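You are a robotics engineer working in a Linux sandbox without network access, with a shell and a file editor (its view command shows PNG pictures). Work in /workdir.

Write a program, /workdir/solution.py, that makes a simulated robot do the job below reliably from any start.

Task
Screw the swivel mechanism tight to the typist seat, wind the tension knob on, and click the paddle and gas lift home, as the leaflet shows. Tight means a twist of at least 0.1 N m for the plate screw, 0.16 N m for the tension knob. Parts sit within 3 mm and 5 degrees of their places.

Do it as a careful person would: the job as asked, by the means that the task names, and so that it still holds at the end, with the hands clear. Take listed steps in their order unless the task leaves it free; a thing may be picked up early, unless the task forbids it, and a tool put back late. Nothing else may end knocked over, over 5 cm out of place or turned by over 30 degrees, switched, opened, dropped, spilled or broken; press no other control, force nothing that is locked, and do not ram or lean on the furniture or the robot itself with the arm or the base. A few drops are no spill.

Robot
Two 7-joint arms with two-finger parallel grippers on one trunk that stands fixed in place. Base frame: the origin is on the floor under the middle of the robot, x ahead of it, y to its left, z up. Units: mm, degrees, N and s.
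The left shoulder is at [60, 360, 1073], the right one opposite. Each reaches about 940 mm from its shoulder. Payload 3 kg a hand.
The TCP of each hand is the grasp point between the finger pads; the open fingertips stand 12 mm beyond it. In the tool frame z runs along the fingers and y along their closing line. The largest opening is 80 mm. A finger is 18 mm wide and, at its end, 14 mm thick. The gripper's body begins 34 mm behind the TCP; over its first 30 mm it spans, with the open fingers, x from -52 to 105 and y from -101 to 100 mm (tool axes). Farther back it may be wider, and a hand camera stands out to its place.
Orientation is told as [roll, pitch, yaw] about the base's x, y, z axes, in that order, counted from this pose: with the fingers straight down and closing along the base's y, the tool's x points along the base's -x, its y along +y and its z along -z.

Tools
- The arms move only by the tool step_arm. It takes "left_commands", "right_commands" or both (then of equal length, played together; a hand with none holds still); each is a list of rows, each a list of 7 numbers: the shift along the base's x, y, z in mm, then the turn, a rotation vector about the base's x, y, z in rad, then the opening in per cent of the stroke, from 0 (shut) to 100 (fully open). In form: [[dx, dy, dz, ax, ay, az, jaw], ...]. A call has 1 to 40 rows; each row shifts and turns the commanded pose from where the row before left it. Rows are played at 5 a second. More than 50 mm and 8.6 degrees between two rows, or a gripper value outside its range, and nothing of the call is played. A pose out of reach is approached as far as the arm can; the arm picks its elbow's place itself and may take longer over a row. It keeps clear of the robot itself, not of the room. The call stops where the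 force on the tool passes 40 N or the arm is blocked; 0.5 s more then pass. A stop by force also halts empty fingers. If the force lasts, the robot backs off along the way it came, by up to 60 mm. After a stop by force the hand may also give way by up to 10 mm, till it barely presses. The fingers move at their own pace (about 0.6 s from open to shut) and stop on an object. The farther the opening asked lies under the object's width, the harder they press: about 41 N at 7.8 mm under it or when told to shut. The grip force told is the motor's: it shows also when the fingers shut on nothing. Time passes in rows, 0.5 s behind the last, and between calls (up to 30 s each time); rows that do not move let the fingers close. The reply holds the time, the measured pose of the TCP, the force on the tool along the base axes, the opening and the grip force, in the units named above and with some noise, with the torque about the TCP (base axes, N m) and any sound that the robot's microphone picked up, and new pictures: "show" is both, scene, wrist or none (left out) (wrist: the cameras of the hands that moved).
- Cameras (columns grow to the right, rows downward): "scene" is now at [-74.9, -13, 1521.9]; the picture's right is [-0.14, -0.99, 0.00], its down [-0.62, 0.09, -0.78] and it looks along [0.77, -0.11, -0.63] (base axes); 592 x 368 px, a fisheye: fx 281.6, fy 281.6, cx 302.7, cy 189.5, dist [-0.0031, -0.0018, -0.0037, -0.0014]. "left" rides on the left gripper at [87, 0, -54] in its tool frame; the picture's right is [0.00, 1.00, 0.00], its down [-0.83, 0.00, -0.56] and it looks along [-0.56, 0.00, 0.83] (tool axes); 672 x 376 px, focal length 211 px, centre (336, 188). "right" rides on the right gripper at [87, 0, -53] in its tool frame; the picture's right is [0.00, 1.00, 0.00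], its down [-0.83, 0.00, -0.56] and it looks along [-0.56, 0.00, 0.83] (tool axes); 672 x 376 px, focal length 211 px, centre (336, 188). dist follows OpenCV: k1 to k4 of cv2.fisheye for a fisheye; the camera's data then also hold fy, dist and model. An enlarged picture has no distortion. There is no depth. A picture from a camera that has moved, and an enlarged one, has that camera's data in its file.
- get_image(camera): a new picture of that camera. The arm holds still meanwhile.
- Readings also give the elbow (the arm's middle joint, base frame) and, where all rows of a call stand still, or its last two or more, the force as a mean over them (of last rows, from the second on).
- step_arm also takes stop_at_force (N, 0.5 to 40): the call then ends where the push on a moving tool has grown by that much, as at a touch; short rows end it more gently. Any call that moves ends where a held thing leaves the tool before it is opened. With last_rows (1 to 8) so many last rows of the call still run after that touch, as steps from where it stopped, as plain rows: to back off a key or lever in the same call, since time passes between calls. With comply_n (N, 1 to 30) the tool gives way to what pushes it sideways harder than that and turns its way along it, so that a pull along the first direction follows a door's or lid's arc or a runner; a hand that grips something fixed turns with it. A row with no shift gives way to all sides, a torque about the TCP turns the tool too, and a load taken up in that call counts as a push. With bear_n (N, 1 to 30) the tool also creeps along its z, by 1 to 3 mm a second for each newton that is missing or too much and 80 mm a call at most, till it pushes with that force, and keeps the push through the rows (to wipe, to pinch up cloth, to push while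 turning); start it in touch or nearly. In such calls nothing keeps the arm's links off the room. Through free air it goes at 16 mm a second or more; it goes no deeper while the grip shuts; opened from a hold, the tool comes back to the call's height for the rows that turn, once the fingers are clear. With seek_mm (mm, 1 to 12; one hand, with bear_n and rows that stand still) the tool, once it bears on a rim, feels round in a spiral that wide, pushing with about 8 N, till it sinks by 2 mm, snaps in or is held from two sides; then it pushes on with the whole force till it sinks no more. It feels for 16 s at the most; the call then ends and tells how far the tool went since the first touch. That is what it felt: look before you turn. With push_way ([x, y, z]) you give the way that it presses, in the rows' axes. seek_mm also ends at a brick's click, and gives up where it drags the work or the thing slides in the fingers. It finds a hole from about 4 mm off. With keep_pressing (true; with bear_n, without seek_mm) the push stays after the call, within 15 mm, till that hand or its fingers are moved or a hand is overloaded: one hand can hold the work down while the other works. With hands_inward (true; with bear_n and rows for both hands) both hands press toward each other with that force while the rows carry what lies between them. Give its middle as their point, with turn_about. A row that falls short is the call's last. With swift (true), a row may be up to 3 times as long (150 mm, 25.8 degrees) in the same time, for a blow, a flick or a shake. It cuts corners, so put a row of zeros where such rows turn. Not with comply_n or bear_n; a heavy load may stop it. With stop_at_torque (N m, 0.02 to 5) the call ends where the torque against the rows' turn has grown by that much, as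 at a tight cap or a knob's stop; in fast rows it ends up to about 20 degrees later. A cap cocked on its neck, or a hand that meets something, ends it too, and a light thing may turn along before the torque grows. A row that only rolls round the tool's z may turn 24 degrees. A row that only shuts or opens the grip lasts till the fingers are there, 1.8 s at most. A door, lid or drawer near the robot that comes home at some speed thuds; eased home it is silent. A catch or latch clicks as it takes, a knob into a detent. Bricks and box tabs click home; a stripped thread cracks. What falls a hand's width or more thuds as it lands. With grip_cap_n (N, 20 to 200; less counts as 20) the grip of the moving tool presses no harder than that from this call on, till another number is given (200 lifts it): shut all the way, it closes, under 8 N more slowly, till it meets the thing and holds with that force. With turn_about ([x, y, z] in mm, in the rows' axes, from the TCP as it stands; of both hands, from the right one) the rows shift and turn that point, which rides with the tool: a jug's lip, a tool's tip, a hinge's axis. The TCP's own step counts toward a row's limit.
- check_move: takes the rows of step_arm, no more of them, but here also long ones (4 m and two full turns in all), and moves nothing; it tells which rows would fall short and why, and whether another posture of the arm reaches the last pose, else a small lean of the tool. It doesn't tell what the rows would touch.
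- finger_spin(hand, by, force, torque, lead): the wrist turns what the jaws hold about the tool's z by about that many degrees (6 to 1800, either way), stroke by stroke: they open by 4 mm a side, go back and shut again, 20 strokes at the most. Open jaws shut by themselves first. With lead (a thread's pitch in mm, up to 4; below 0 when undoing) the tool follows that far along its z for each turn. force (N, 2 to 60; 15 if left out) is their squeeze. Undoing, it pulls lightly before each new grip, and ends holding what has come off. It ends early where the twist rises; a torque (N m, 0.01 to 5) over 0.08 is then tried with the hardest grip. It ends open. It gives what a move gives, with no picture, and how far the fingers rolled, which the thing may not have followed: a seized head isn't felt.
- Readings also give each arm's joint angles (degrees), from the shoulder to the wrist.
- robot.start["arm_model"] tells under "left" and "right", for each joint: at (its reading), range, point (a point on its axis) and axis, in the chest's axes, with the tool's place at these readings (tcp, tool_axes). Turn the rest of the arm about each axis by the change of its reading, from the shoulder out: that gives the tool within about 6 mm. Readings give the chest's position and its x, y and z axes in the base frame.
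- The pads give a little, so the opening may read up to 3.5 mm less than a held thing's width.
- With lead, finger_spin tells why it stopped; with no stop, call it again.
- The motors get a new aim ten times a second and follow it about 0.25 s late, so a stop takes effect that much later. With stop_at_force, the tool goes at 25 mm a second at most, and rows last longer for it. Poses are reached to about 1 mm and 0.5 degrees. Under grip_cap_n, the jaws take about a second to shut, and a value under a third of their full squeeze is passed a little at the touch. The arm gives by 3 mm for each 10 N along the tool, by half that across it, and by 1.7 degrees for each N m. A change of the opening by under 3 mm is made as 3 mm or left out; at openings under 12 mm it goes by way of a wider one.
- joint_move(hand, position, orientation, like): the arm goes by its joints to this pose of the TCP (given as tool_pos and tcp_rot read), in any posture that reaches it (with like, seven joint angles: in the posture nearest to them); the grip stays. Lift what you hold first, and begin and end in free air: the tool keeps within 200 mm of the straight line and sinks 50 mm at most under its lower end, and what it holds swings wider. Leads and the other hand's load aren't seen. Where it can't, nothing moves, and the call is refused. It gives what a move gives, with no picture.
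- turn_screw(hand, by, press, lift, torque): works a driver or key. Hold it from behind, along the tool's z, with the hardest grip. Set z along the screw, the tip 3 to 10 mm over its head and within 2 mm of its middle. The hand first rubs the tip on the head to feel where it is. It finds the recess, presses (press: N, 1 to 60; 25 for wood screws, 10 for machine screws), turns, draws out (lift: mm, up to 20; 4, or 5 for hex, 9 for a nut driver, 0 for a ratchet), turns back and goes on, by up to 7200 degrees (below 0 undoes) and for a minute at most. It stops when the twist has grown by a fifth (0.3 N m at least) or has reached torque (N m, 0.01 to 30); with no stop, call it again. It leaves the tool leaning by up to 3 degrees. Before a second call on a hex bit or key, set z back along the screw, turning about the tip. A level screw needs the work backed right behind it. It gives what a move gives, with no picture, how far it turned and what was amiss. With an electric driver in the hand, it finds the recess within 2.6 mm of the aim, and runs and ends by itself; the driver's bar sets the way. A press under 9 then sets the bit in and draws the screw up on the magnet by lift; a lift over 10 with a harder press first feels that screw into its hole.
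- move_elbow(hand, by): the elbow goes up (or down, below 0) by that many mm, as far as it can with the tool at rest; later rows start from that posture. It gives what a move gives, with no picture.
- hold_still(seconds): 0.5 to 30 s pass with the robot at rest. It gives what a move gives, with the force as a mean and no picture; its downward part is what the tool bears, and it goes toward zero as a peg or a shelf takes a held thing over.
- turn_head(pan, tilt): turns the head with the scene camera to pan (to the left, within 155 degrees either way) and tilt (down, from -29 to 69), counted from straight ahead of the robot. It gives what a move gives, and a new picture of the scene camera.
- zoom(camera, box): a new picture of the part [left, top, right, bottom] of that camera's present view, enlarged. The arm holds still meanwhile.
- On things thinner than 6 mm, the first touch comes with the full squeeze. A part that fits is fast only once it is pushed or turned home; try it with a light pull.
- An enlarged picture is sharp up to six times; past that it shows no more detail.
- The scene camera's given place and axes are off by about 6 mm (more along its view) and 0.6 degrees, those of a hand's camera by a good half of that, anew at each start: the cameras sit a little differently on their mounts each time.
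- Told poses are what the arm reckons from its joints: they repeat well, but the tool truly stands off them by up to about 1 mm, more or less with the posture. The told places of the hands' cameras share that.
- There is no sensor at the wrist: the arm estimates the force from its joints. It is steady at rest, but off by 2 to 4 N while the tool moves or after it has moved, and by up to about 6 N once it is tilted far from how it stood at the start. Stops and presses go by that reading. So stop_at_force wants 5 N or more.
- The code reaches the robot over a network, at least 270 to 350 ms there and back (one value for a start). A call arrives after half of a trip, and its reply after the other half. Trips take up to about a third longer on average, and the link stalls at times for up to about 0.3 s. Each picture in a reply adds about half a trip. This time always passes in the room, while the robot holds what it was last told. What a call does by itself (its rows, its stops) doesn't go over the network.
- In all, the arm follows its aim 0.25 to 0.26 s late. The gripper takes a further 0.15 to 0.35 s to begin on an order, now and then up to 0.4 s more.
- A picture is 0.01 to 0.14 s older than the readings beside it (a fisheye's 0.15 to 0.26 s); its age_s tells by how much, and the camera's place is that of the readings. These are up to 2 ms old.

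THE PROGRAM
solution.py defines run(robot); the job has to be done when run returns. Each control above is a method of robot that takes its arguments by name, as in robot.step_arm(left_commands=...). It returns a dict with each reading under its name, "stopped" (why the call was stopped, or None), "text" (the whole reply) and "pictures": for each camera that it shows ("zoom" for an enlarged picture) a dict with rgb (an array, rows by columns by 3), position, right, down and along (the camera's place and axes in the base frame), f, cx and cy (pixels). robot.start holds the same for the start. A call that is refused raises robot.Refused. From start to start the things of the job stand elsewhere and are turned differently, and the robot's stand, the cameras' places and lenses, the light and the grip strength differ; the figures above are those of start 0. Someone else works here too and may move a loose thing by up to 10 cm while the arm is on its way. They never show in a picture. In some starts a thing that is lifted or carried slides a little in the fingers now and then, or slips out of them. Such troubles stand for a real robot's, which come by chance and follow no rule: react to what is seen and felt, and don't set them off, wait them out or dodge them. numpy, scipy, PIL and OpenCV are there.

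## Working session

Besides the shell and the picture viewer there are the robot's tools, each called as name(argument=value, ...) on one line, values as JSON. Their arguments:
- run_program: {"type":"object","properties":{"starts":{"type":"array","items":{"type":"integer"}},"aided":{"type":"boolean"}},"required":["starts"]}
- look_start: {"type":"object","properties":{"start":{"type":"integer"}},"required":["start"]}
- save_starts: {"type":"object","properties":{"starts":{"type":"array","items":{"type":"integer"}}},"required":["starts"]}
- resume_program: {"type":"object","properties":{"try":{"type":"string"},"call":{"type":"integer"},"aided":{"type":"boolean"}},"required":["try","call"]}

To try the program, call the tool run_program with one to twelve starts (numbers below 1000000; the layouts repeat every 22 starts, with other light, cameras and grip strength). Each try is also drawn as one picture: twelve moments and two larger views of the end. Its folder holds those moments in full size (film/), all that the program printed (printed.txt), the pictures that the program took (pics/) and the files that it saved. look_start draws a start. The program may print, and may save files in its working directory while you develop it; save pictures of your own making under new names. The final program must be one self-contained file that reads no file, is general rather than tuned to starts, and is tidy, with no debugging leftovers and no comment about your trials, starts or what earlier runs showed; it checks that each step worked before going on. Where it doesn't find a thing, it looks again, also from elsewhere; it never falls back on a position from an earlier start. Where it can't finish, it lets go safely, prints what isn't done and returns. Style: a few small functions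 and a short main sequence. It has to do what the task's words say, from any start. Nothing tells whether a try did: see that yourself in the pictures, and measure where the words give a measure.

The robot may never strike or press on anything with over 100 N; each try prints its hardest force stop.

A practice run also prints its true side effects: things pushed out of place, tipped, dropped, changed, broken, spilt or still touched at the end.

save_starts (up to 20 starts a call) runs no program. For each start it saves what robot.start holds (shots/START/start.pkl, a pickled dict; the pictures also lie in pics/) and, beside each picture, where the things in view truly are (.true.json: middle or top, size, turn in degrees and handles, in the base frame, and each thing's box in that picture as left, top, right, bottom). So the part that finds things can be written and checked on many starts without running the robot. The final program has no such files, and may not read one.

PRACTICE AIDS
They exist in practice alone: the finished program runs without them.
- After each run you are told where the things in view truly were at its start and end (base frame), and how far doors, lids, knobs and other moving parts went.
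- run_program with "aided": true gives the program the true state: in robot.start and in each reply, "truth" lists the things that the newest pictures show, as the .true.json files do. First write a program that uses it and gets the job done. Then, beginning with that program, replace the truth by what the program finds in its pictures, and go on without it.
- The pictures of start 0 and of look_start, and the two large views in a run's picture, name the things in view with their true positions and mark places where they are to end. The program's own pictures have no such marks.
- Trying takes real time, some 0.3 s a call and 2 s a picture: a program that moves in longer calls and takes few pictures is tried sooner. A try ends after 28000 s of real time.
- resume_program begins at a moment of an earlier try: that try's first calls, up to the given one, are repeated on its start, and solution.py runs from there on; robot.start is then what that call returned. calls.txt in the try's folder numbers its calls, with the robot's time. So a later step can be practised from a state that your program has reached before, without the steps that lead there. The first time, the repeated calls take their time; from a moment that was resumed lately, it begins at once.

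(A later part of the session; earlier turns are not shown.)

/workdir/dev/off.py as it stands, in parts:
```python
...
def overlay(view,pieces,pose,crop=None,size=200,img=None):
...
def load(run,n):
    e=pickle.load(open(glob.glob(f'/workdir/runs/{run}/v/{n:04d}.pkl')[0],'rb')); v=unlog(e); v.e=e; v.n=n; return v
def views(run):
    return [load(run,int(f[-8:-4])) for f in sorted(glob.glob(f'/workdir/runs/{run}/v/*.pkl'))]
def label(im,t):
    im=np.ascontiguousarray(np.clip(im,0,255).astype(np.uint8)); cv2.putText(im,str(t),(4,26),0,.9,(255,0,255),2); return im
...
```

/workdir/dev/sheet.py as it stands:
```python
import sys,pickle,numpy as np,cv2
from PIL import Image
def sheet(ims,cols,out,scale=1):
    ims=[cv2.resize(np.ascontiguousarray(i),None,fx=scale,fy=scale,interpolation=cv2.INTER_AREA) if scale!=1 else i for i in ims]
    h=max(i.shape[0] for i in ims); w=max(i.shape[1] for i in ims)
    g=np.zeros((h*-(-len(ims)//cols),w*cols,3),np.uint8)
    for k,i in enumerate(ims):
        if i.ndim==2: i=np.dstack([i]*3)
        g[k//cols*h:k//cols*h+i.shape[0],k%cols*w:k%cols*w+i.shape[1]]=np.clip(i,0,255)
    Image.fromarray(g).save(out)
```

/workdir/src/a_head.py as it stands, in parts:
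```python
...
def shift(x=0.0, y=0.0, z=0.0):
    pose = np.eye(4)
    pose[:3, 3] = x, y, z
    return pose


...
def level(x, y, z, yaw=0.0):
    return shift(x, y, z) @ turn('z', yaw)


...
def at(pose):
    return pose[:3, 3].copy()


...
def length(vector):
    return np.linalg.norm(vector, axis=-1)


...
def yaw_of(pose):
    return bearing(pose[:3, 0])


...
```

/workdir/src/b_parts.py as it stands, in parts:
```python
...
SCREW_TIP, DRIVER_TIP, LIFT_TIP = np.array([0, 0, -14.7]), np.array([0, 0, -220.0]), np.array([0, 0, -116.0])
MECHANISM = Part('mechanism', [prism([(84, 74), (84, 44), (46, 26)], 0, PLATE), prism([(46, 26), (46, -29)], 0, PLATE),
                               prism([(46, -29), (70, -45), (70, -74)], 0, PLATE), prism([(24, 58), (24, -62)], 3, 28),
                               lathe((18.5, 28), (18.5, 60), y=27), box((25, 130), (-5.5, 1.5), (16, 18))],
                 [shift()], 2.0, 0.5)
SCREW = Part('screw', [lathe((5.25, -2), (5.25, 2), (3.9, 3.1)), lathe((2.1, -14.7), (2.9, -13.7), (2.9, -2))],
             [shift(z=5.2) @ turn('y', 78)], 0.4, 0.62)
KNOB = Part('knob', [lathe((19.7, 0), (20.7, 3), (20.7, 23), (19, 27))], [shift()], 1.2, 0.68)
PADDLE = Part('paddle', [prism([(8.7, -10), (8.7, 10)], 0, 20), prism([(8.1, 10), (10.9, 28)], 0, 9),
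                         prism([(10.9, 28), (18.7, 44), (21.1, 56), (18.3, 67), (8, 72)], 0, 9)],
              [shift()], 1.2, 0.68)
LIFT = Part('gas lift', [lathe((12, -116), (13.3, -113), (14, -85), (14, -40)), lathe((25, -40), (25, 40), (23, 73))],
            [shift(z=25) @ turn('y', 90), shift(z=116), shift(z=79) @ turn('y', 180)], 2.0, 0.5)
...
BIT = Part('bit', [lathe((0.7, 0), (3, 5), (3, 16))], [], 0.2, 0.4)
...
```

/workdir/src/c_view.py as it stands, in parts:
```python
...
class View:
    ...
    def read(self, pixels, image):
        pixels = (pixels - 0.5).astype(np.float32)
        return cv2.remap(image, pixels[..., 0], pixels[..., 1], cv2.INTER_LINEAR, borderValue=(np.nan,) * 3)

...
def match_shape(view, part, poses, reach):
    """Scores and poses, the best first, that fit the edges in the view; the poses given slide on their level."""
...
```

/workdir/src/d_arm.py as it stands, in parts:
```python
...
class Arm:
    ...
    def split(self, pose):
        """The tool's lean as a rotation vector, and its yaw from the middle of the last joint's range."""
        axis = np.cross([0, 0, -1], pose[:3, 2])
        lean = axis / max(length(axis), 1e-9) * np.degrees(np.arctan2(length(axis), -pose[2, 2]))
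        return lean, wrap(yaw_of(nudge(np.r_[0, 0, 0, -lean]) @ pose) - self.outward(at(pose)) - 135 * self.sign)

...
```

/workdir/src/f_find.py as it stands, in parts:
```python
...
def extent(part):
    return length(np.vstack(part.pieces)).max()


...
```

View /workdir/my/b.png

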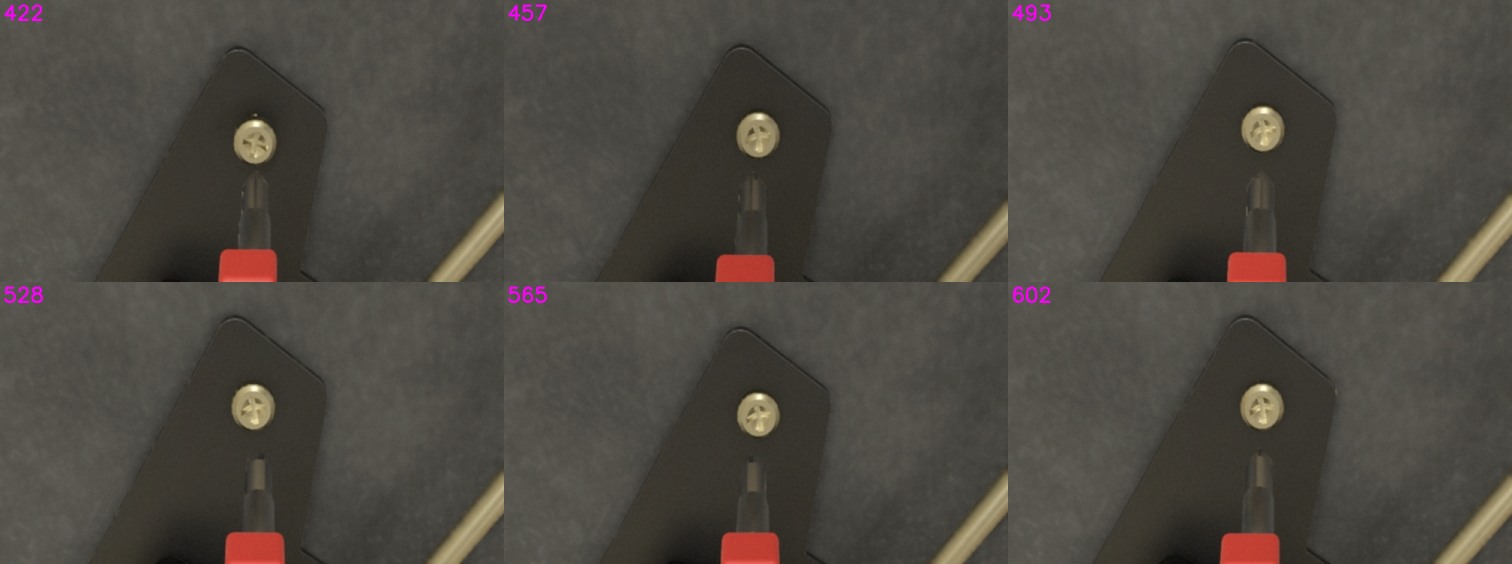

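```bash
cd /workdir; cat > dev/x7.py <<'E'
exec(open('/workdir/dev/off.py').read())
ims=[]
for run,ns in (('044_start6',(354,385,402,416)),('044_start9',(370,432)),('044_start11',(420,473,546)),('044_start10',(337,)),('044_start0',(380,443))):
    for n in ns:
        v=load(run,n); guess=v.e['tcp']@v.e['held']@shift(*DRIVER_TIP)
        m=match_shape(v,BIT,[guess],20)
        print(run,n,[(round(float(s),2),(at(p)-at(guess))[:2]) for s,p in m[:3]])
        ims.append(label(overlay(v,BIT.pieces,m[0][1])[:,186:486],n))
sheet(ims,6,'/workdir/my/a.png',0.9)
E
python3 dev/x7.py
```

```text
Traceback (most recent call last):
  File "/workdir/dev/x7.py", line 5, in <module>
    v=load(run,n); guess=v.e['tcp']@v.e['held']@shift(*DRIVER_TIP)
  File "<string>", line 18, in load
IndexError: list index out of range
```

View /workdir/my/a.png

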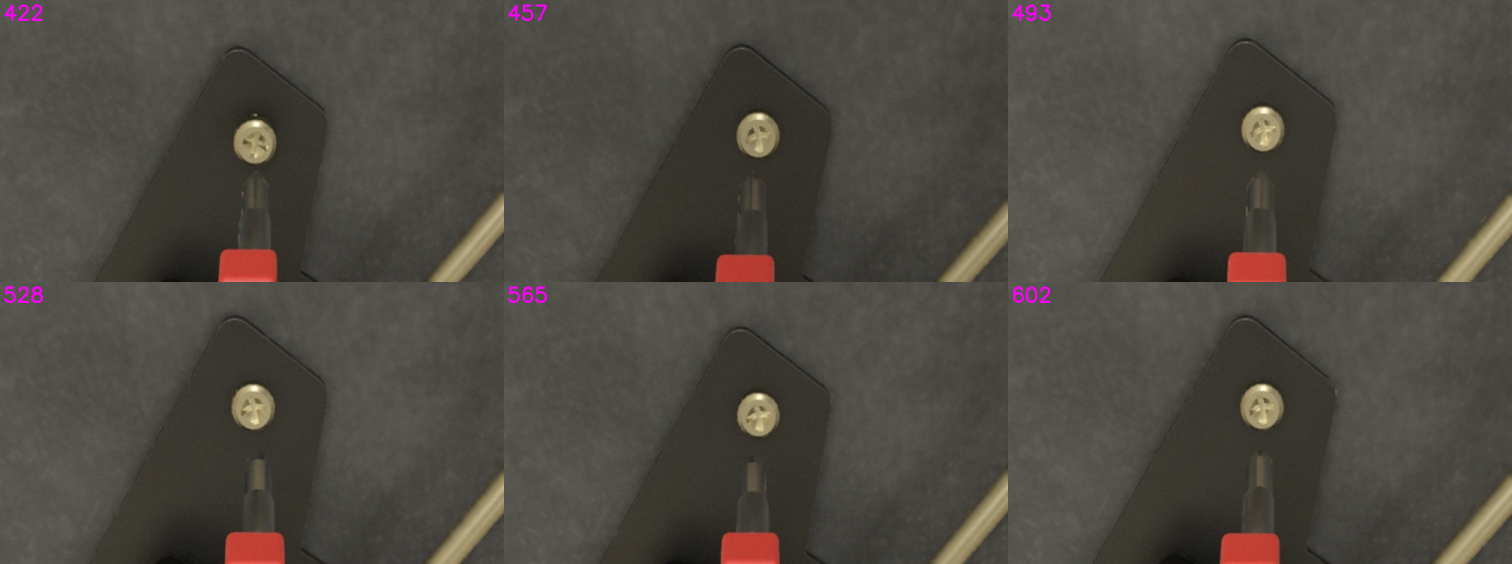

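```bash
cd /workdir; for s in 0 1 2 4 5 6 7 8 9 10 11; do echo $s $(ls runs/044_start$s/v | wc -l) $(ls runs/044_start$s/v | tail -1) $(ls runs/044_start$s | tr '\n' ' '); done; df -h /workdir | tail -1; du -sh runs
```

```text
0 94 0576.pkl calls.txt ck_bring_seat_near.pkl ck_drive_screws.pkl ck_fit_paddle.pkl ck_lay_screws.pkl ck_place_mechanism.pkl ck_set_screws.pkl ck_survey.pkl ck_wind_knob.pkl printed.txt solution.py v
1 86 0358.pkl calls.txt ck_bring_seat_near.pkl ck_lay_screws.pkl ck_place_mechanism.pkl ck_survey.pkl printed.txt solution.py v
2 128 0618.pkl calls.txt ck_bring_seat_near.pkl ck_lay_screws.pkl ck_place_mechanism.pkl ck_set_screws.pkl ck_survey.pkl printed.txt solution.py v
4 207 0837.pkl calls.txt ck_survey.pkl printed.txt solution.py v
5 88 0534.pkl calls.txt ck_bring_seat_near.pkl ck_drive_screws.pkl ck_fit_lift.pkl ck_fit_paddle.pkl ck_lay_screws.pkl ck_place_mechanism.pkl ck_set_screws.pkl ck_survey.pkl ck_wind_knob.pkl printed.txt solution.py v
6 73 0356.pkl calls.txt ck_bring_seat_near.pkl ck_lay_screws.pkl ck_place_mechanism.pkl ck_set_screws.pkl ck_survey.pkl printed.txt solution.py v
7 49 0171.pkl calls.txt ck_lay_screws.pkl ck_survey.pkl printed.txt solution.py v
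8 53 0214.pkl calls.txt ck_survey.pkl printed.txt solution.py v
9 125 0811.pkl calls.txt ck_bring_seat_near.pkl ck_drive_screws.pkl ck_lay_screws.pkl ck_place_mechanism.pkl ck_set_screws.pkl ck_survey.pkl ck_wind_knob.pkl printed.txt solution.py v
10 63 0506.pkl calls.txt ck_bring_seat_near.pkl ck_lay_screws.pkl ck_place_mechanism.pkl ck_set_screws.pkl ck_survey.pkl printed.txt solution.py v
11 133 0622.pkl calls.txt ck_bring_seat_near.pkl ck_lay_screws.pkl ck_place_mechanism.pkl ck_set_screws.pkl ck_survey.pkl printed.txt solution.py v
/dev/vda        252G  3.8G   78G   5% /
2.4G	runs
```

```bash
cd /workdir; sed -i "s/(('044_start6',(354,385,402,416)),/(('044_start6',(354,)),('044_start2',(432,469,482)),/" dev/x7.py; python3 dev/x7.py
```

```text
Traceback (most recent call last):
  File "/workdir/dev/x7.py", line 5, in <module>
    v=load(run,n); guess=v.e['tcp']@v.e['held']@shift(*DRIVER_TIP)
  File "<string>", line 18, in load
IndexError: list index out of range
```

View /workdir/my/a.png

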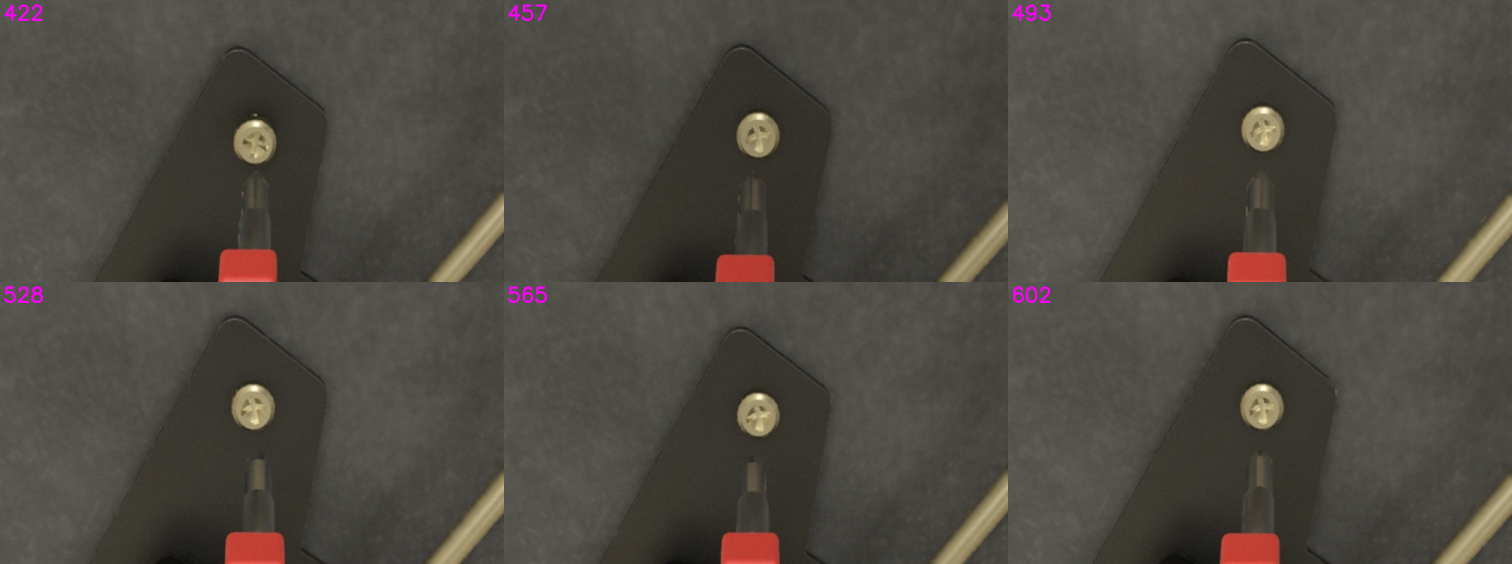

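```bash
cd /workdir; cat > dev/x7.py <<'E'
exec(open('/workdir/dev/off.py').read())
ims=[]
for s in (0,2,5,6,9,10,11):
    run=f'044_start{s}'
    V=[v for v in views(run) if 'find_bit' in v.e['by']]
    for v in V[:5]:
        guess=v.e['tcp']@v.e['held']@shift(*DRIVER_TIP)
        m=match_shape(v,BIT,[guess],20)
        print(s,v.n,[(round(float(s),2),(at(p)-at(guess))[:2].round(1).tolist()) for s,p in m[:3]])
        if len([i for i in ims if i[0]==s])<2: ims.append((s,label(overlay(v,BIT.pieces,m[0][1])[:,216:456],f'{s} {v.n}')))
sheet([i for _,i in ims],7,'/workdir/my/a.png',0.9)
E
python3 dev/x7.py
```

```text
2 432 [(0.57, [3.6, -0.2]), (0.41, [14.0, -1.0]), (0.39, [-16.4, -1.4])]
2 450 [(0.56, [2.0, 0.6]), (0.39, [-16.8, -2.4]), (0.39, [11.8, 1.2])]
2 469 [(0.58, [-2.6, 0.6]), (0.44, [7.8, 0.2]), (0.43, [18.6, 4.8])]
2 482 [(0.47, [2.0, 0.2]), (0.39, [13.0, -0.4]), (0.39, [-19.6, 0.4])]
2 501 [(0.5, [-0.4, 0.4]), (0.42, [10.0, 1.0]), (0.36, [-18.0, 1.2])]
9 370 [(0.54, [2.2, 0.2]), (0.44, [16.6, 0.8]), (0.37, [-18.2, -1.0])]
9 383 [(0.5, [0.6, 0.2]), (0.4, [14.4, 1.0]), (0.36, [-19.0, 1.4])]
9 398 [(0.54, [1.0, 0.2]), (0.47, [14.2, 0.8]), (0.38, [-17.4, -0.6])]
9 414 [(0.61, [0.6, -0.4]), (0.41, [13.6, -0.0]), (0.37, [-17.4, -1.0])]
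9 432 [(0.57, [1.4, -0.0]), (0.41, [13.2, 0.4]), (0.38, [-17.6, -2.4])]
11 420 [(0.63, [3.4, 1.0]), (0.47, [9.4, 0.8]), (0.43, [-13.0, -0.6])]
11 436 [(0.61, [1.0, -0.8]), (0.44, [6.8, -0.8]), (0.41, [-13.0, -0.4])]
11 455 [(0.57, [-1.6, 1.8]), (0.48, [5.6, 1.0]), (0.41, [-18.8, 2.0])]
11 473 [(0.56, [-3.4, -0.8]), (0.51, [3.8, -0.6]), (0.4, [-19.2, 1.8])]
11 491 [(0.56, [-1.0, -1.0]), (0.43, [-19.6, -1.2]), (0.37, [6.2, -0.6])]
```

View /workdir/my/a.png

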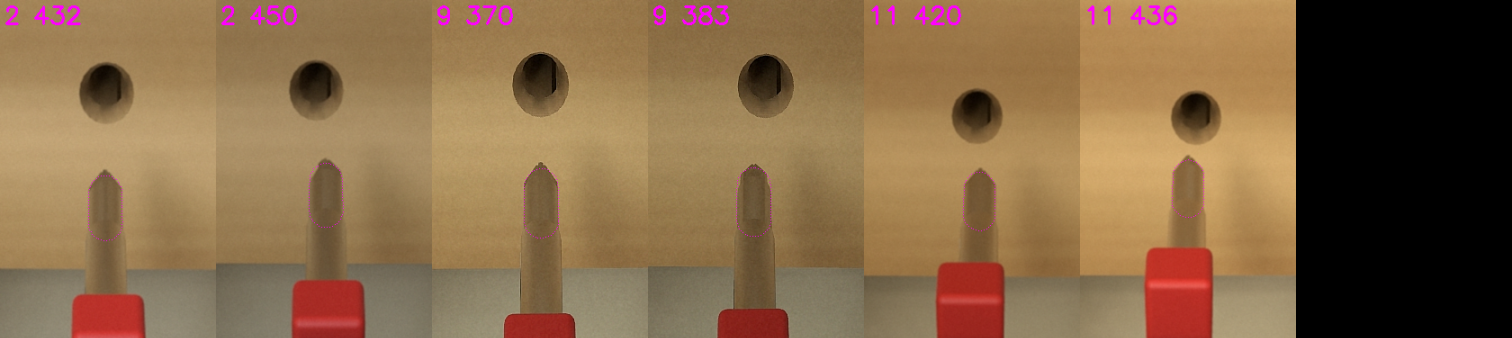

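```bash
cd /workdir; sed -n '/CHECKPOINT place_mech/,$p' runs/044_start1/printed.txt | cut -c1-260 | tail -42; sed -n '345,375p' runs/044_start1/calls.txt | tr '\n' ';'; python3 - <<'E'
import pickle
exec(open('/workdir/dev/off.py').read())
for v in views('044_start1')[-5:]: print(v.n,v.e['side'],at(v.e['tcp']),v.e['tcp'][:3,2],yaw_of(v.e['tcp']),v.e['by'])
S=pickle.load(open('/workdir/shots/1/start.pkl','rb')); 
for k,x in S['arm_model']['right'].items(): print(k,x)
print(S['chest position'])
E
```

```text
CHECKPOINT place_mechanism call 299 clock 722.6
 inspect 302 mechanism True [665.6 -18.7 794.5] y1.9 [([690.0, -17.0, 825.0], 2.0, 0)]
seat right [666.  -18.8 794.5] y2.2 [([666.0, -18.0, 767.0], 2.0, 0)]
  peer 0 right # 304 False [-0.1  0.2] [-0.1 -0.1]
 inspect 306 screw True [519.  -65.9 799.7] y179.2 [([526.0, -65.0, 799.0], -103.0, 78)]
 take right screw [520.5 -65.6 799.7] y179.6 lean [ -1. -72.] cost -72.0 w 9.6 # 314
   shape circle 316 [0.5 0.  0. ] [0.9, 0.34]
   head 317 (array([-10.2,  -0.9,   8.2]), array([7.8, 4. ]))
TROUBLE # 317 insert_screw < set_screw < set_screws
set_screws: the screw sits askew in the fingers
 RECOVERED # 331
 inspect 333 mechanism True [665.7 -18.7 794.5] y1.9 [([690.0, -17.0, 825.0], 2.0, 0)]
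seat right [666.1 -18.7 794.5] y2.3 [([666.0, -18.0, 767.0], 2.0, 0)]
  peer 0 right # 335 False [-0.1  0.5] [0.5 0.4]
 inspect 337 screw True [523.5 -65.8 799.7] y178.7 [([529.0, -66.0, 799.0], -103.0, 78)]
 take right screw [524.3 -65.8 799.7] y178.0 lean [ -3. -72.] cost -65.1 w 9.8 # 345
   shape circle 347 [ 0.5 -0.3  0. ] [0.9, 0.28]
   head 348 (array([-0.1, -0.5,  0.4]), array([-0.7, -0.5]))
   feel mate # 354 True [-0.7 -0.1  1.7] [ 0.6 -0.6  0.5]
  mate screw # 354 [-0.7 -0.1 -8.3]
  peer 0 right # 358 True [ 0.6 -0.1] [0. 0.]
TROUBLE # 360 follow < cross < travel < look < inspect < find < find_seat < set_screw < set_screws
set_screws: the right hand did not get where it should: out of reach
set_screws: the right hand did not get where it should: out of reach
set_screws: the right hand did not get where it should: out of reach
set_screws: the right hand did not get where it should: out of reach
set_screws: the right hand did not get where it should: out of reach
g: the right hand did not get where it should: out of reach
g: the right hand did not get where it should: out of reach
g: the right hand did not get where it should: out of reach
g: the right hand did not get where it should: out of reach
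g: the right hand did not get where it should: out of reach
g: the right hand did not get where it should: out of reach
Not done: stand the screws in their holes; drive the screws tight; wind the tension knob on; click the paddle home; click the gas lift home
345 829.2 s step_arm;346 836.3 s step_arm;347 836.6 s zoom;348 837.2 s zoom;349 840.3 s step_arm;350 841.5 s step_arm;351 842.8 s step_arm;352 844.1 s step_arm;353 845.3 s step_arm;354 849.9 s step_arm;355 852.0 s step_arm;356 853.8 s step_arm;357 858.2 s step_arm;358 858.6 s zoom;359 861.5 s step_arm;360 862.6 s step_arm;361 864.6 s step_arm;362 866.1 s step_arm;363 867.1 s step_arm;364 869.0 s step_arm;365 870.0 s step_arm;366 871.1 s step_arm;367 873.1 s step_arm;368 874.2 s step_arm;369 875.2 s step_arm;370 877.1 s step_arm;371 878.1 s step_arm;372 879.2 s step_arm;373 881.3 s step_arm;374 883.4 s step_arm;375 884.4 s step_arm;337 right [459.1 -66.1 893. ] [ 0.26  0.   -0.97] -0.19999999999999457 ['find', 'g', 'inspect', 'look']
340 right [475.5 -65.3 821. ] [ 0.95 -0.02 -0.31] -1.8000000000000225 ['fetch_screw', 'pick', 'g', 'take']
347 right [605.7 -80.8 855. ] [ 0.1   0.02 -0.99] -164.4 ['set_screws', 'set_screw', 'insert_screw', 'sight']
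348 right [605.7 -80.8 855. ] [ 0.1   0.02 -0.99] -164.4 ['g', 'set_screws', 'set_screw', 'insert_screw']
358 right [581.3 -24.2 871.5] [ 0.13 -0.22 -0.97] -59.90000000000003 ['set_screw', 'g', 'peer', 'look']
at [6.71, -19.15, 8.23, 140.49, 3.15, 58.54, 12.86]
range [[-164.0, 164.0], [-99.0, 99.0], [-164.0, 164.0], [6.0, 174.0], [-164.0, 164.0], [-33.0, 179.0], [-209.0, 119.0]]
point [[60.0, -360.0, 0.0], [60.0, -360.0, 0.0], [-43.0, -372.1, 298.5], [32.3, -351.4, 325.3], [392.5, -264.6, 195.0], [392.5, -264.6, 195.0], [478.2, -245.0, 87.9]]
axis [[0.0, 0.0, 1.0], [-0.1168, 0.9932, 0.0], [-0.3258, -0.0383, 0.9447], [-0.25, 0.9671, -0.047], [0.8314, 0.1896, -0.5223], [-0.2223, 0.975, -0.0001], [-0.0004, -0.0002, -1.0]]
slides [False, False, False, False, False, False, False]
tcp [478.2, -245.1, -12.1]
tool_axes [[-1.0, 0.0003, 0.0004], [0.0003, 1.0, -0.0002], [-0.0004, -0.0002, -1.0]]
[-0.0, 0.1, 1072.9]
```

```bash
cd /workdir; sed -n '/CHECKPOINT survey/,$p' runs/044_start4/printed.txt | cut -c1-200 | head -70
```

```text
CHECKPOINT survey call 71 clock 191.3
seat right [719.4  71.  795. ] y-88.6 [([718.0, 70.0, 767.0], -89.0, 0)]
 inspect 77 screw True [ 558.3 -225.9  745.2] y32.8 [([553.0, -229.0, 744.0], 162.0, 78)]
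 take right screw [ 559.  -225.4  745.2] y33.2 lean [ 5. -8.] cost 1.2 w 9.7 # 85
 carried True right screw # 93
 inspect 95 screw True [589.6  68.  800.2] y-179.7 [([595.0, 67.0, 799.0], -51.0, 78)]
 inspect 97 screw True [ 739.  -194.7  745.2] y-101.1 [([739.0, -189.0, 744.0], 79.0, 77)]
 carried False right screw # 97
 carried False left screw # 97
seat left [721.4  96.7 794.8] y-90.2 [([722.0, 95.0, 767.0], -91.0, 0)]
 take right screw [ 740.4 -194.2  745.2] y-97.8 lean [  7. -24.] cost 35.6 w 17.2 # 116
 carried True right screw # 124
 inspect 126 screw True [588.5  58.9 800.2] y172.8 [([594.0, 58.0, 799.0], 43.0, 78)]
 inspect 128 screw True [ 722.2 -277.3  745.2] y135.5 [([726.0, -282.0, 744.0], -96.0, 78)]
 take right screw [ 722.5 -277.9  745.2] y134.8 lean [ -5. -14.] cost 14.4 w 9.7 # 136
 carried True right screw # 146
 inspect 148 screw True [589.1 139.  800.2] y-164.1 [([595.0, 140.0, 799.0], -36.0, 78)]
 inspect 150 screw True [ 722.4 -311.7  745.2] y54.1 [([718.0, -317.0, 744.0], -177.0, 78)]
 take right screw [ 722.3 -311.5  745.2] y54.8 lean [ 11. -11.] cost 6.9 w 9.5 # 158
   #159 step_arm > heard: thud | stopped in row 12 (right hand): the held thing left the tool; the commanded pose is now the measured one
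TROUBLE # 159 follow < cross < travel < put < carry < lay_ready < lay_screws
lay_screws: the right hand did not get where it should: stopped in row 12 (right hand): the held thing left the tool; the commanded pose is now the measured one
 RECOVERED # 162
seat right [723.1  95.6 795. ] y-90.5 [([722.0, 95.0, 767.0], -91.0, 0)]
 inspect 170 screw False [ 672.2 -197.5  745.2] [([651.0, -316.0, 744.0], 50.0, 78)]
 inspect 174 screw False [ 655.8 -320.7  745.2] [([651.0, -316.0, 744.0], 50.0, 78)]
 inspect 303 screw False [1036.6 -123.9  745.2] [([806.0, -213.0, 795.0], None, None)]
 inspect 311 screw False [ 655.2 -320.4  745.2] [([651.0, -316.0, 744.0], 50.0, 78)]
 inspect 397 screw False [1023.2  -82.2  745.2] [([806.0, -213.0, 795.0], None, None)]
 inspect 587 screw False [687.2 405.4 745. ] [([595.0, 140.0, 799.0], -36.0, 78)]
 inspect 645 screw False [829.2 574.4 745. ] [([595.0, 140.0, 799.0], -36.0, 78)]
TROUBLE # 645 find < lay_ready < lay_screws
lay_screws: the screw was not found
 RECOVERED # 647
seat right [722.9  95.6 795. ] y-90.5 [([722.0, 95.0, 767.0], -91.0, 0)]
 inspect 654 screw False [ 672.2 -197.5  745.2] [([651.0, -316.0, 744.0], 50.0, 78)]
 inspect 658 screw False [ 655.8 -320.7  745.2] [([651.0, -316.0, 744.0], 50.0, 78)]
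 inspect 787 screw False [1036.6 -124.3  745.2] [([806.0, -213.0, 795.0], None, None)]
 inspect 795 screw False [ 654.4 -321.2  745.2] [([651.0, -316.0, 744.0], 50.0, 78)]
DEV TIME LIMIT
```

```bash
cd /workdir; cat > dev/x8.py <<'E'
exec(open('/workdir/dev/off.py').read())
ims=[]
for n in (172,174,311):
    v=load('044_start4',n); near=np.array([655.8,-320.7,740.0])
    poses=[level(*near,yaw)@SCREW.rests[0] for yaw in range(0,360,6)]
    m=match_shape(v,SCREW,poses,19 if n!=172 else 130)
    print(n,at(v.pose),v.e['point'],[(round(float(s),2),at(p)[:2].round(1).tolist(),round(yaw_of(p))) for s,p in m[:3]])
    ims.append(label(overlay(v,SCREW.pieces,m[0][1]),n))
sheet(ims,3,'/workdir/my/a.png',0.75)
E
python3 dev/x8.py; sed -n '/CHECKPOINT lay_screws/,$p' runs/044_start7/printed.txt | cut -c1-200 | head -12;  grep -E "overview|inspect|driver" runs/044_start7/printed.txt | head -14 | cut -c1-160
```

```text
172 [ 688.67 -200.7   998.93] [ 672.21 -197.47  740.  ] [(0.79, [656.2, -320.3], -48), (0.59, [649.8, -322.7], 54), (0.53, [610.6, -284.7], 138)]
CHECKPOINT lay_screws call 149 clock 351.1
seat right [ 737.9 -134.3  794.4] y-91.4 [([738.0, -136.0, 767.0], -92.0, 0)]
TROUBLE # 151 slide_seat < bring_seat_near
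bring_seat_near: the seat could not be moved
 RECOVERED # 153
seat right [ 737.8 -134.4  794.4] y-91.4 [([738.0, -136.0, 767.0], -92.0, 0)]
TROUBLE # 155 slide_seat < bring_seat_near
bring_seat_near: the seat could not be moved
 RECOVERED # 157
seat right [ 737.9 -134.4  794.4] y-91.4 [([738.0, -136.0, 767.0], -92.0, 0)]
TROUBLE # 159 slide_seat < bring_seat_near
bring_seat_near: the seat could not be moved
overview [ 750.  -125.5  795. ] y-93.0 [ 816.1 -347.5  740. ]
 inspect 23 mechanism True [620.5 252.3 740.6] y84.2 [([622.0, 274.0, 770.0], 84.0, 0)]
 inspect 27 knob False [793.9 441.1 740.6] [([588.0, 113.0, 754.0], 175.0, 0)]
 inspect 29 knob True [831.8 164.4 740.6] y-48.6 [([588.0, 113.0, 754.0], 175.0, 0)]
 inspect 33 paddle True [881.4 173.2 740.6] y100.8 [([852.0, 166.0, 750.0], -169.0, 0)]
driver [ 804.6 -361.4  739.4] [([805.0, -362.0, 899.0], -90.0, 0)]
 inspect 55 gas lift True [ 545.7 -465.9  764.4] y79.1 [([542.0, -484.0, 765.0], 79.0, 91)]
 inspect 59 screw True [ 539.  -349.1  744.6] y-140.2 [([543.0, -346.0, 744.0], 92.0, 78)]
 inspect 63 screw True [ 685.2 -476.9  744.6] y11.9 [([679.0, -479.0, 744.0], -116.0, 78)]
 inspect 65 screw True [ 677.6 -402.5  744.6] y47.1 [([673.0, -408.0, 744.0], 175.0, 78)]
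 inspect 69 screw True [ 542.7 -152.3  744.6] y160.1 [([549.0, -155.0, 744.0], -71.0, 78)]
 inspect 75 screw True [ 539.1 -348.7  744.6] y-139.1 [([543.0, -346.0, 744.0], 92.0, 78)]
 inspect 91 screw True [ 605.5 -131.6  799.6] y176.3 [([612.0, -133.0, 799.0], 49.0, 78)]
 inspect 93 screw True [ 684.7 -477.   744.6] y12.4 [([679.0, -479.0, 744.0], -116.0, 78)]Traceback (most recent call last):
  File "/workdir/dev/x8.py", line 4, in <module>
    v=load('044_start4',n); near=np.array([655.8,-320.7,740.0])
  File "<string>", line 18, in load
IndexError: list index out of range
```

```bash
cd /workdir; ls runs/044_start4/v | tr '\n' ' ' | cut -c1-900; echo; ls runs/044_start7/v | tr '\n' ' '; echo; cat > dev/x8.py <<'E'
exec(open('/workdir/dev/off.py').read())
ims=[]
V=[v for v in views('044_start4') if 'inspect' in v.e['by'] and length(v.e['point'][:2]-[655,-320])<10]
for v in V[:2]:
    near=np.array([655.8,-320.7,740.0])
    poses=[level(*near,yaw)@SCREW.rests[0] for yaw in range(0,360,6)]
    m=match_shape(v,SCREW,poses,19)
    print(v.n,at(v.pose),v.e['point'],[(round(float(s),2),at(p)[:2].round(1).tolist(),round(yaw_of(p))) for s,p in m[:3]])
    ims.append(label(overlay(v,SCREW.pieces,m[0][1]) if m else v.rgb,v.n))
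for n in (25,27,29):
    v=load('044_start7',n); m=match_shape(v,KNOB,[level(*v.e['point'])],300 if n==25 else 22)
    print(n,at(v.pose),v.e['point'],[(round(float(s),2),at(p)[:2].round(1).tolist()) for s,p in m[:5]])
    ims.append(label(overlay(v,KNOB.pieces,m[0][1]) if m else v.rgb,n))
sheet(ims,3,'/workdir/my/a.png',0.75)
E
python3 dev/x8.py
```

```text
0006.pkl 0008.pkl 0010.pkl 0012.pkl 0014.pkl 0016.pkl 0021.pkl 0023.pkl 0025.pkl 0027.pkl 0029.pkl 0031.pkl 0034.pkl 0036.pkl 0038.pkl 0040.pkl 0042.pkl 0044.pkl 0049.pkl 0051.pkl 0053.pkl 0055.pkl 0057.pkl 0059.pkl 0061.pkl 0063.pkl 0065.pkl 0067.pkl 0069.pkl 0071.pkl 0073.pkl 0075.pkl 0077.pkl 0080.pkl 0095.pkl 0107.pkl 0166.pkl 0168.pkl 0172.pkl 0182.pkl 0186.pkl 0188.pkl 0190.pkl 0200.pkl 0204.pkl 0206.pkl 0218.pkl 0226.pkl 0230.pkl 0232.pkl 0234.pkl 0248.pkl 0250.pkl 0271.pkl 0277.pkl 0279.pkl 0293.pkl 0295.pkl 0309.pkl 0319.pkl 0323.pkl 0325.pkl 0327.pkl 0337.pkl 0339.pkl 0349.pkl 0351.pkl 0353.pkl 0367.pkl 0373.pkl 0375.pkl 0383.pkl 0385.pkl 0387.pkl 0399.pkl 0401.pkl 0403.pkl 0417.pkl 0423.pkl 0425.pkl 0435.pkl 0437.pkl 0449.pkl 0451.pkl 0458.pkl 0460.pkl 0462.pkl 0464.pkl 0466.pkl 0468.pkl 0470.pkl 0472.pkl 0474.pkl 0476.pkl 0478.pkl 0480.pkl 0482.pkl 0484.pkl 0486.pkl 0488.pkl 

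0006.pkl 0008.pkl 0010.pkl 0012.pkl 0014.pkl 0016.pkl 0021.pkl 0023.pkl 0025.pkl 0027.pkl 0029.pkl 0031.pkl 0033.pkl 0036.pkl 0038.pkl 0040.pkl 0042.pkl 0044.pkl 0046.pkl 0051.pkl 0053.pkl 0055.pkl 0057.pkl 0059.pkl 0061.pkl 0063.pkl 0065.pkl 0067.pkl 0069.pkl 0071.pkl 0073.pkl 0075.pkl 0078.pkl 0091.pkl 0093.pkl 0096.pkl 0109.pkl 0111.pkl 0114.pkl 0130.pkl 0132.pkl 0135.pkl 0149.pkl 0151.pkl 0155.pkl 0159.pkl 0163.pkl 0167.pkl 0171.pkl 
25 [ 888.36  246.29 1162.41] [866.15 232.53 740.6 ] [(0.91, [794.1, 441.3]), (0.87, [698.1, 444.9]), (0.79, [647.7, 245.7]), (0.71, [831.3, 165.3]), (0.57, [576.9, 464.1])]
27 [805.55 448.62 937.12] [793.95 441.13 740.6 ] [(0.7, [795.9, 441.9])]
29 [842.65 172.32 937.02] [831.15 165.13 740.6 ] [(0.74, [831.9, 164.7])]
```

View /workdir/my/a.png

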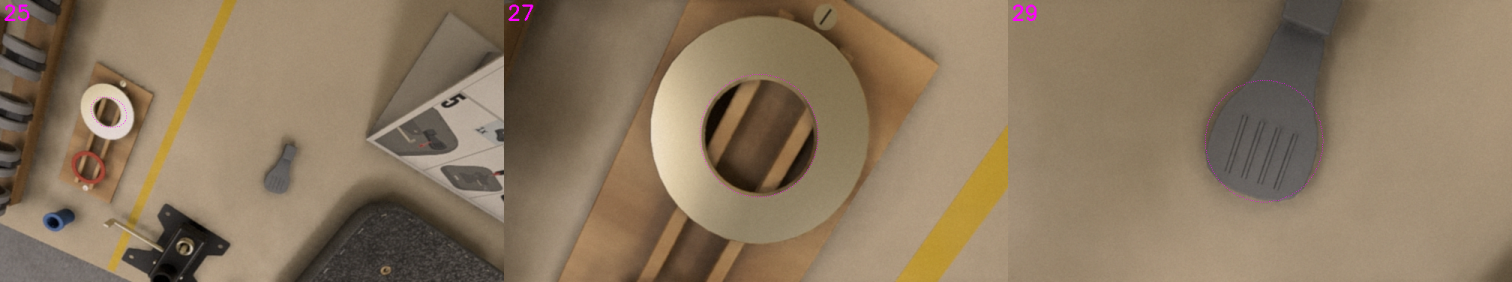

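```bash
cd /workdir; cat > dev/x9.py <<'E'
exec(open('/workdir/dev/off.py').read())
import re
P={p.name:p for p in (MECHANISM,SCREW,KNOB,PADDLE,LIFT)}
res={}; ims=[]
for d in sorted(glob.glob('/workdir/runs/04[24]_start*')):
    run=d.split('/')[-1]
    for l in open(d+'/printed.txt'):
        m=re.match(r' inspect (\d+) (knob|paddle|gas lift) (True|False)',l)
        if not m or not glob.glob(f'{d}/v/{int(m[1]):04d}.pkl'): continue
        v=load(run,int(m[1])); part=P[m[2]]; near=v.e['point']; found=[]
        for rest in part.rests:
            r1=rest[2,2]**2>.99 and part in(KNOB,LIFT)
            found+=match_shape(v,part,[level(*near,y)@rest for y in range(0,360,360 if r1 else 6)],15+extent(part)/4)
        if not found: continue
        s,p=max(found,key=lambda f:f[0])
        T=[np.array(t['centre']) for t in v.truth] if hasattr(v,'truth') else [np.array(t['centre']) for t in v.e['truth'] if m[2].split()[-1] in t['name']]
        ok=any(length((t-at(p))[:2])<(8 if part is KNOB else 40) for t in T)
        res.setdefault((m[2],ok),[]).append(round(float(s),2))
        if part is KNOB and len(ims)<12 and int(m[1])<60: ims.append(label(overlay(v,part.pieces,p,crop=40,size=220),f'{run[9:]} {s:.2f}'))
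for k,x in sorted(res.items()): print(k,sorted(x))
sheet(ims,6,'/workdir/my/a.png')
E
python3 dev/x9.py
```

```text
('gas lift', True) [0.58, 0.59, 0.6, 0.62, 0.62, 0.64, 0.64, 0.64, 0.64, 0.65, 0.68, 0.68, 0.69, 0.69, 0.7, 0.7, 0.7, 0.71, 0.71, 0.74, 0.74, 0.75, 0.76, 0.77, 0.79, 0.87]
('knob', False) [0.71, 0.75]
('knob', True) [0.9, 0.9, 0.9, 0.91, 0.91, 0.91, 0.91, 0.91, 0.91, 0.91, 0.91, 0.92, 0.92, 0.92, 0.92, 0.93, 0.93, 0.93, 0.94]
('paddle', False) [0.22]
('paddle', True) [0.9, 0.9, 0.91, 0.91, 0.91, 0.92, 0.92, 0.92, 0.92, 0.93, 0.93, 0.93, 0.93, 0.93, 0.93, 0.93, 0.94, 0.94, 0.94, 0.94, 0.94, 0.94, 0.94, 0.94, 0.94, 0.94, 0.95, 0.95, 0.95, 0.95, 0.95, 0.95, 0.95, 0.95, 0.96, 0.96]
```

```bash
cd /workdir; cat dev/fake.py dev/layouts.py; cat dev/t7.py; grep -v "^   feel\|RECOV" runs/044_start8/printed.txt | cut -c1-170 | head -64
```

```text
# kinematic stand-in for planning tests: perception is replaced by the stored poses
exec(open('/workdir/dev/off.py').read())
import time
class Fake:
    Refused=type('Refused',(Exception,),{})
    def __init__(s,readings): s.start=dict(readings); s.r=dict(readings); s.n=0; s.rows=0; s.worst=-999; s.truth=[]
    def step_arm(s,**k):
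        s.n+=1
        for side in('left','right'):
            rows=k.get(side+'_commands') or []
            assert len(rows)<=40
            for r in rows:
                assert length(r[:3])<=50.01 and length(r[3:6])<=np.radians(8.6),r
                s.r[side+'_tool_pos']=np.add(s.r[side+'_tool_pos'],r[:3])
                s.r[side+'_tcp_rot']=(Rotation.from_rotvec(r[3:6])*Rotation.from_euler('xyz',s.r[side+'_tcp_rot'],degrees=True)).as_euler('xyz',degrees=True)
                s.r[side+'_gripper_width']=r[6]*.8; s.rows+=1
        return dict(s.r,stopped=None,text='')
def take(scene,arm,thing,grip):
    arm.opening=grip.opening
    travel(scene, arm, backed(thing.pose @ grip.pose))
    arm.feel(thing.pose@grip.pose,step=4); arm.grip(np.mean(grip.widths))
    arm.load,arm.held=thing,inverse(grip.pose); LOG.append(f'{arm.side[0]}:{thing.part.name.split()[-1]}({grip.cost:.0f})')
def find(scene,arm,thing): look(scene,arm,scene.floor(arm,at(thing.pose)),15+1.25*extent(thing.part))
def find_seat(scene,arm): look(scene,arm,at(scene.seat),110)
Arm.shoot=lambda s,p,h:None
LOG=[]
h=open('/workdir/dev/hooks.py').read()
exec(h[h.index('def allthings'):h.index('def wrapf')].replace("p=Proxy(robot,S['n']); p.start=S['readings']","p=Fake(S['readings'])"))
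def why(scene,arm,pose,opening,*but):
    names=[n for n in FIXTURES]+['seat']+[t.part.name for t in scene.things() for _ in t.solids()]
    out=[(round(room([s],arm,pose,opening),1),n) for s,n in zip(scene.solids(),names)]
    return sorted(out)[:3],round(arm.overreach(pose)),round(arm.split(pose)[1])
from layouts import layout
def make(k,rng):
    S=pickle.load(open(f'/workdir/shots/{k}/start.pkl','rb')); scene=Scene(Fake(S)); T={}
    for t in layout(k): T.setdefault(t['name'],[]).append(t)
    g=lambda n:T[n][0]; c=lambda n:g(n)['centre'][:2]
    scene.seat=level(*c('typist seat'),795,g('typist seat')['yaw'])
    scene.station=shift(*c('electric cross screwdriver'),740); scene.driver.pose=scene.station@DRIVER.rests[0]
    scene.mechanism.pose=level(*c('swivel mechanism'),740,g('swivel mechanism')['yaw'])@shift(-24)
    scene.knob.pose=shift(*c('tension knob'),740)
    scene.paddle.pose=level(*c('lever paddle'),740,g('lever paddle')['yaw']-90)@shift(0,-29)
    l=g('short gas lift'); scene.lift.pose=level(*l['centre'][:2],740,l['yaw']+(0 if k==0 else 81 if k==5 else rng.uniform(0,360)))@LIFT.rests[0 if l['tilt']>45 else 1]@shift(z=19*(l['tilt']>45))
    scene.screws=[Thing(SCREW,level(*t['centre'][:2],740,rng.uniform(0,360))@shift(5.7)@SCREW.rests[0]) for t in T['plate screw']]
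    for a in scene.arms: a.move(a.home)
    return scene
def why2(scene,arm,pose,opening,but=()):
    names=[n for n in FIXTURES]+['seat']+[t.part.name for t in scene.things() if t not in but for _ in t.solids()]
    P=np.vstack([HAND,fingers(opening)]); out=[]
    for s,n in zip(scene.solids(*but),names):
        g=gap([s],apply(pose,P)); out.append((round(float(g.min()),1),n,P[g.argmin()].round().astype(int).tolist()))
    return [o for o in sorted(out) if o[0]<5]

_draw=draw_seat
def draw_seat(scene,hands,way): LOG.append(f'seat{way[:2].round()}'); _draw(scene,hands,way)
import json,glob
def layout(k):
    out={}
    for f in glob.glob(f'/workdir/shots/{k}/pics/*.true.json'):
        d=json.load(open(f))
        for t in (d if isinstance(d,list) else d['things']): out[(t['name'],tuple(t['centre']))]=t
    return list(out.values())
if __name__=='__main__':
    for k in range(12):
        print(k,' | '.join(f"{t['name'].split()[-1][:5]} {t['centre'][0]:.0f},{t['centre'][1]:.0f} y{t.get('yaw',0):.0f}"+(f" t{t['tilt']}" if 'lift' in t['name'] else '') for t in layout(k)))
exec(open('dev/off.py').read())
import time
for run in ('012_start0','012_start8','012_start9'):
    S=pickle.load(open(f'runs/{run}/shots.pkl','rb'))
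    v=View(S[1]['pic']); t0=time.time()
    seat=seat_in(v,np.array([740,0,795.]),(260,400)); print(at(seat),yaw_of(seat),[ (t['centre'],t['yaw']) for t in S[1]['truth'] if t['name'] in('typist seat','electric cross screwdriver')],time.time()-t0)
    print(driver_in(v,at(seat)-[0,270,55],(250,220)))
    v=View(S[5]['pic']); s2=seat_in(v,at(seat),220); print(at(s2),yaw_of(s2))
overview [723.  62. 795.] y-84.0 [ 788.8 -208.3  740. ]
calibrate left [ 5.6 -2.9  0.6] [-0.0, 0.06, 0.39] [739.5  69.2 795.1] y-83.6 [([740.0, 69.0, 767.0], -84.0, 0)]
 inspect 23 mechanism True [648.4 390.9 740.1] y144.9 [([629.0, 405.0, 770.0], 145.0, 0)]
 inspect 27 knob True [877.1 346.5 740.1] y-37.6 [([878.0, 347.0, 754.0], 40.0, 0)]
 inspect 31 paddle True [866.3 436.1 740.1] y-100.2 [([897.0, 431.0, 750.0], -10.0, 0)]
calibrate right [-0.5  0.6 -6.8] [0.13, -0.13, 0.27] [740.3  69.7 794.7] y-83.7 [([740.0, 69.0, 767.0], -84.0, 0)]
driver [ 804.7 -212.4  739.7] [([805.0, -213.0, 899.0], -90.0, 0), ([806.0, -213.0, 795.0], None, None)]
 inspect 53 gas lift True [ 595.2 -375.8  764.7] y-52.9 [([583.0, -361.0, 765.0], -140.0, 91)]
 inspect 57 screw True [ 551.7 -225.2  744.9] y125.8 [([555.0, -230.0, 744.0], -107.0, 78)]
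 inspect 63 screw True [534.6 -72.7 744.9] y78.1 [([533.0, -78.0, 744.0], -153.0, 78)]
 inspect 67 screw True [ 745.4 -217.3  744.9] y-71.9 [([743.0, -212.0, 744.0], 159.0, 78)]
 inspect 69 screw True [ 721.4 -288.1  744.9] y-141.8 [([726.0, -284.0, 744.0], 38.0, 77)]
CHECKPOINT survey call 69 clock 184.9
seat right [740.4  69.8 794.7] y-83.7 [([740.0, 69.0, 767.0], -84.0, 0)]
 inspect 75 screw True [ 551.5 -225.   744.9] y125.7 [([555.0, -230.0, 744.0], -107.0, 78)]
 take right screw [ 551.7 -224.9  744.9] y125.3 lean [0. 0.] cost 5.0 w 9.8 # 83
 carried True right screw # 90
 inspect 92 screw True [610.6  55.2 799.9] y-176.0 [([616.0, 56.0, 799.0], -49.0, 78)]
 inspect 94 screw True [534.7 -72.3 744.9] y78.4 [([533.0, -78.0, 744.0], -153.0, 78)]
 take right screw [535.3 -70.2 744.9] y79.4 lean [ 31. -15.] cost 11.9 w 9.8 # 102
 carried True right screw # 113
 inspect 115 screw True [621.5 -28.2 799.9] y-173.5 [([628.0, -28.0, 799.0], -46.0, 78)]
 inspect 117 screw True [ 745.6 -217.2  744.9] y-70.4 [([743.0, -212.0, 744.0], 159.0, 78)]
 carried False right screw # 117
 carried False left screw # 117
seat left [742.9  95.1 795.1] y-85.3 [([743.0, 95.0, 767.0], -85.0, 0)]
 carried False right screw # 127
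 carried False left screw # 127
 inspect 129 mechanism True [648.3 390.6 740.1] y144.8 [([629.0, 405.0, 770.0], 145.0, 0)]
 take left mechanism [648.1 390.5 740.1] y144.9 lean [-0.  0.] cost -15.0 w 37.8 # 136
 carried True left mechanism # 142
seat left [746.1 120.5 795.1] y-86.8 [([746.0, 120.0, 767.0], -87.0, 0)]
 carried False right screw # 152
 carried False left screw # 152
seat left [749.8 146.4 795.1] y-88.5 [([750.0, 146.0, 767.0], -88.0, 0)]
 carried False right screw # 162
 carried False left screw # 162
 inspect 165 knob True [877.4 346.8 740.1] y35.2 [([878.0, 347.0, 754.0], 40.0, 0)]
 carried False left knob # 165
TROUBLE # 165 set_aside < slide_seat < make_room < lay_ready < lay_screws
lay_screws: no free place for the knob
seat right [750.6 146.6 794.7] y-88.5 [([750.0, 146.0, 767.0], -88.0, 0)]
 inspect 172 screw True [ 745.2 -217.   744.9] y-73.3 [([743.0, -212.0, 744.0], 159.0, 78)]
 carried False right screw # 172
 carried False left screw # 172
 inspect 175 knob True [877.1 346.9 740.1] y-35.8 [([878.0, 347.0, 754.0], 40.0, 0)]
 carried False left knob # 175
TROUBLE # 175 set_aside < slide_seat < make_room < lay_ready < lay_screws
lay_screws: no free place for the knob
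seat right [750.5 146.7 794.7] y-88.5 [([750.0, 146.0, 767.0], -88.0, 0)]
 inspect 182 screw True [ 745.3 -217.1  744.9] y-73.3 [([743.0, -212.0, 744.0], 159.0, 78)]
 carried False right screw # 182
 carried False left screw # 182
 inspect 185 knob True [877.3 346.9 740.1] y-11.8 [([878.0, 347.0, 754.0], 40.0, 0)]
 carried False left knob # 185
TROUBLE # 185 set_aside < slide_seat < make_room < lay_ready < lay_screws
lay_screws: no free place for the knob
seat right [750.4 146.7 794.7] y-88.5 [([750.0, 146.0, 767.0], -88.0, 0)]
 inspect 192 screw True [ 745.4 -216.9  744.9] y-72.5 [([743.0, -212.0, 744.0], 159.0, 78)]
 carried False right screw # 192
 carried False left screw # 192
 inspect 195 knob True [877.4 346.6 740.1] y13.4 [([878.0, 347.0, 754.0], 40.0, 0)]
 carried False left knob # 195
TROUBLE # 195 set_aside < slide_seat < make_room < lay_ready < lay_screws
```

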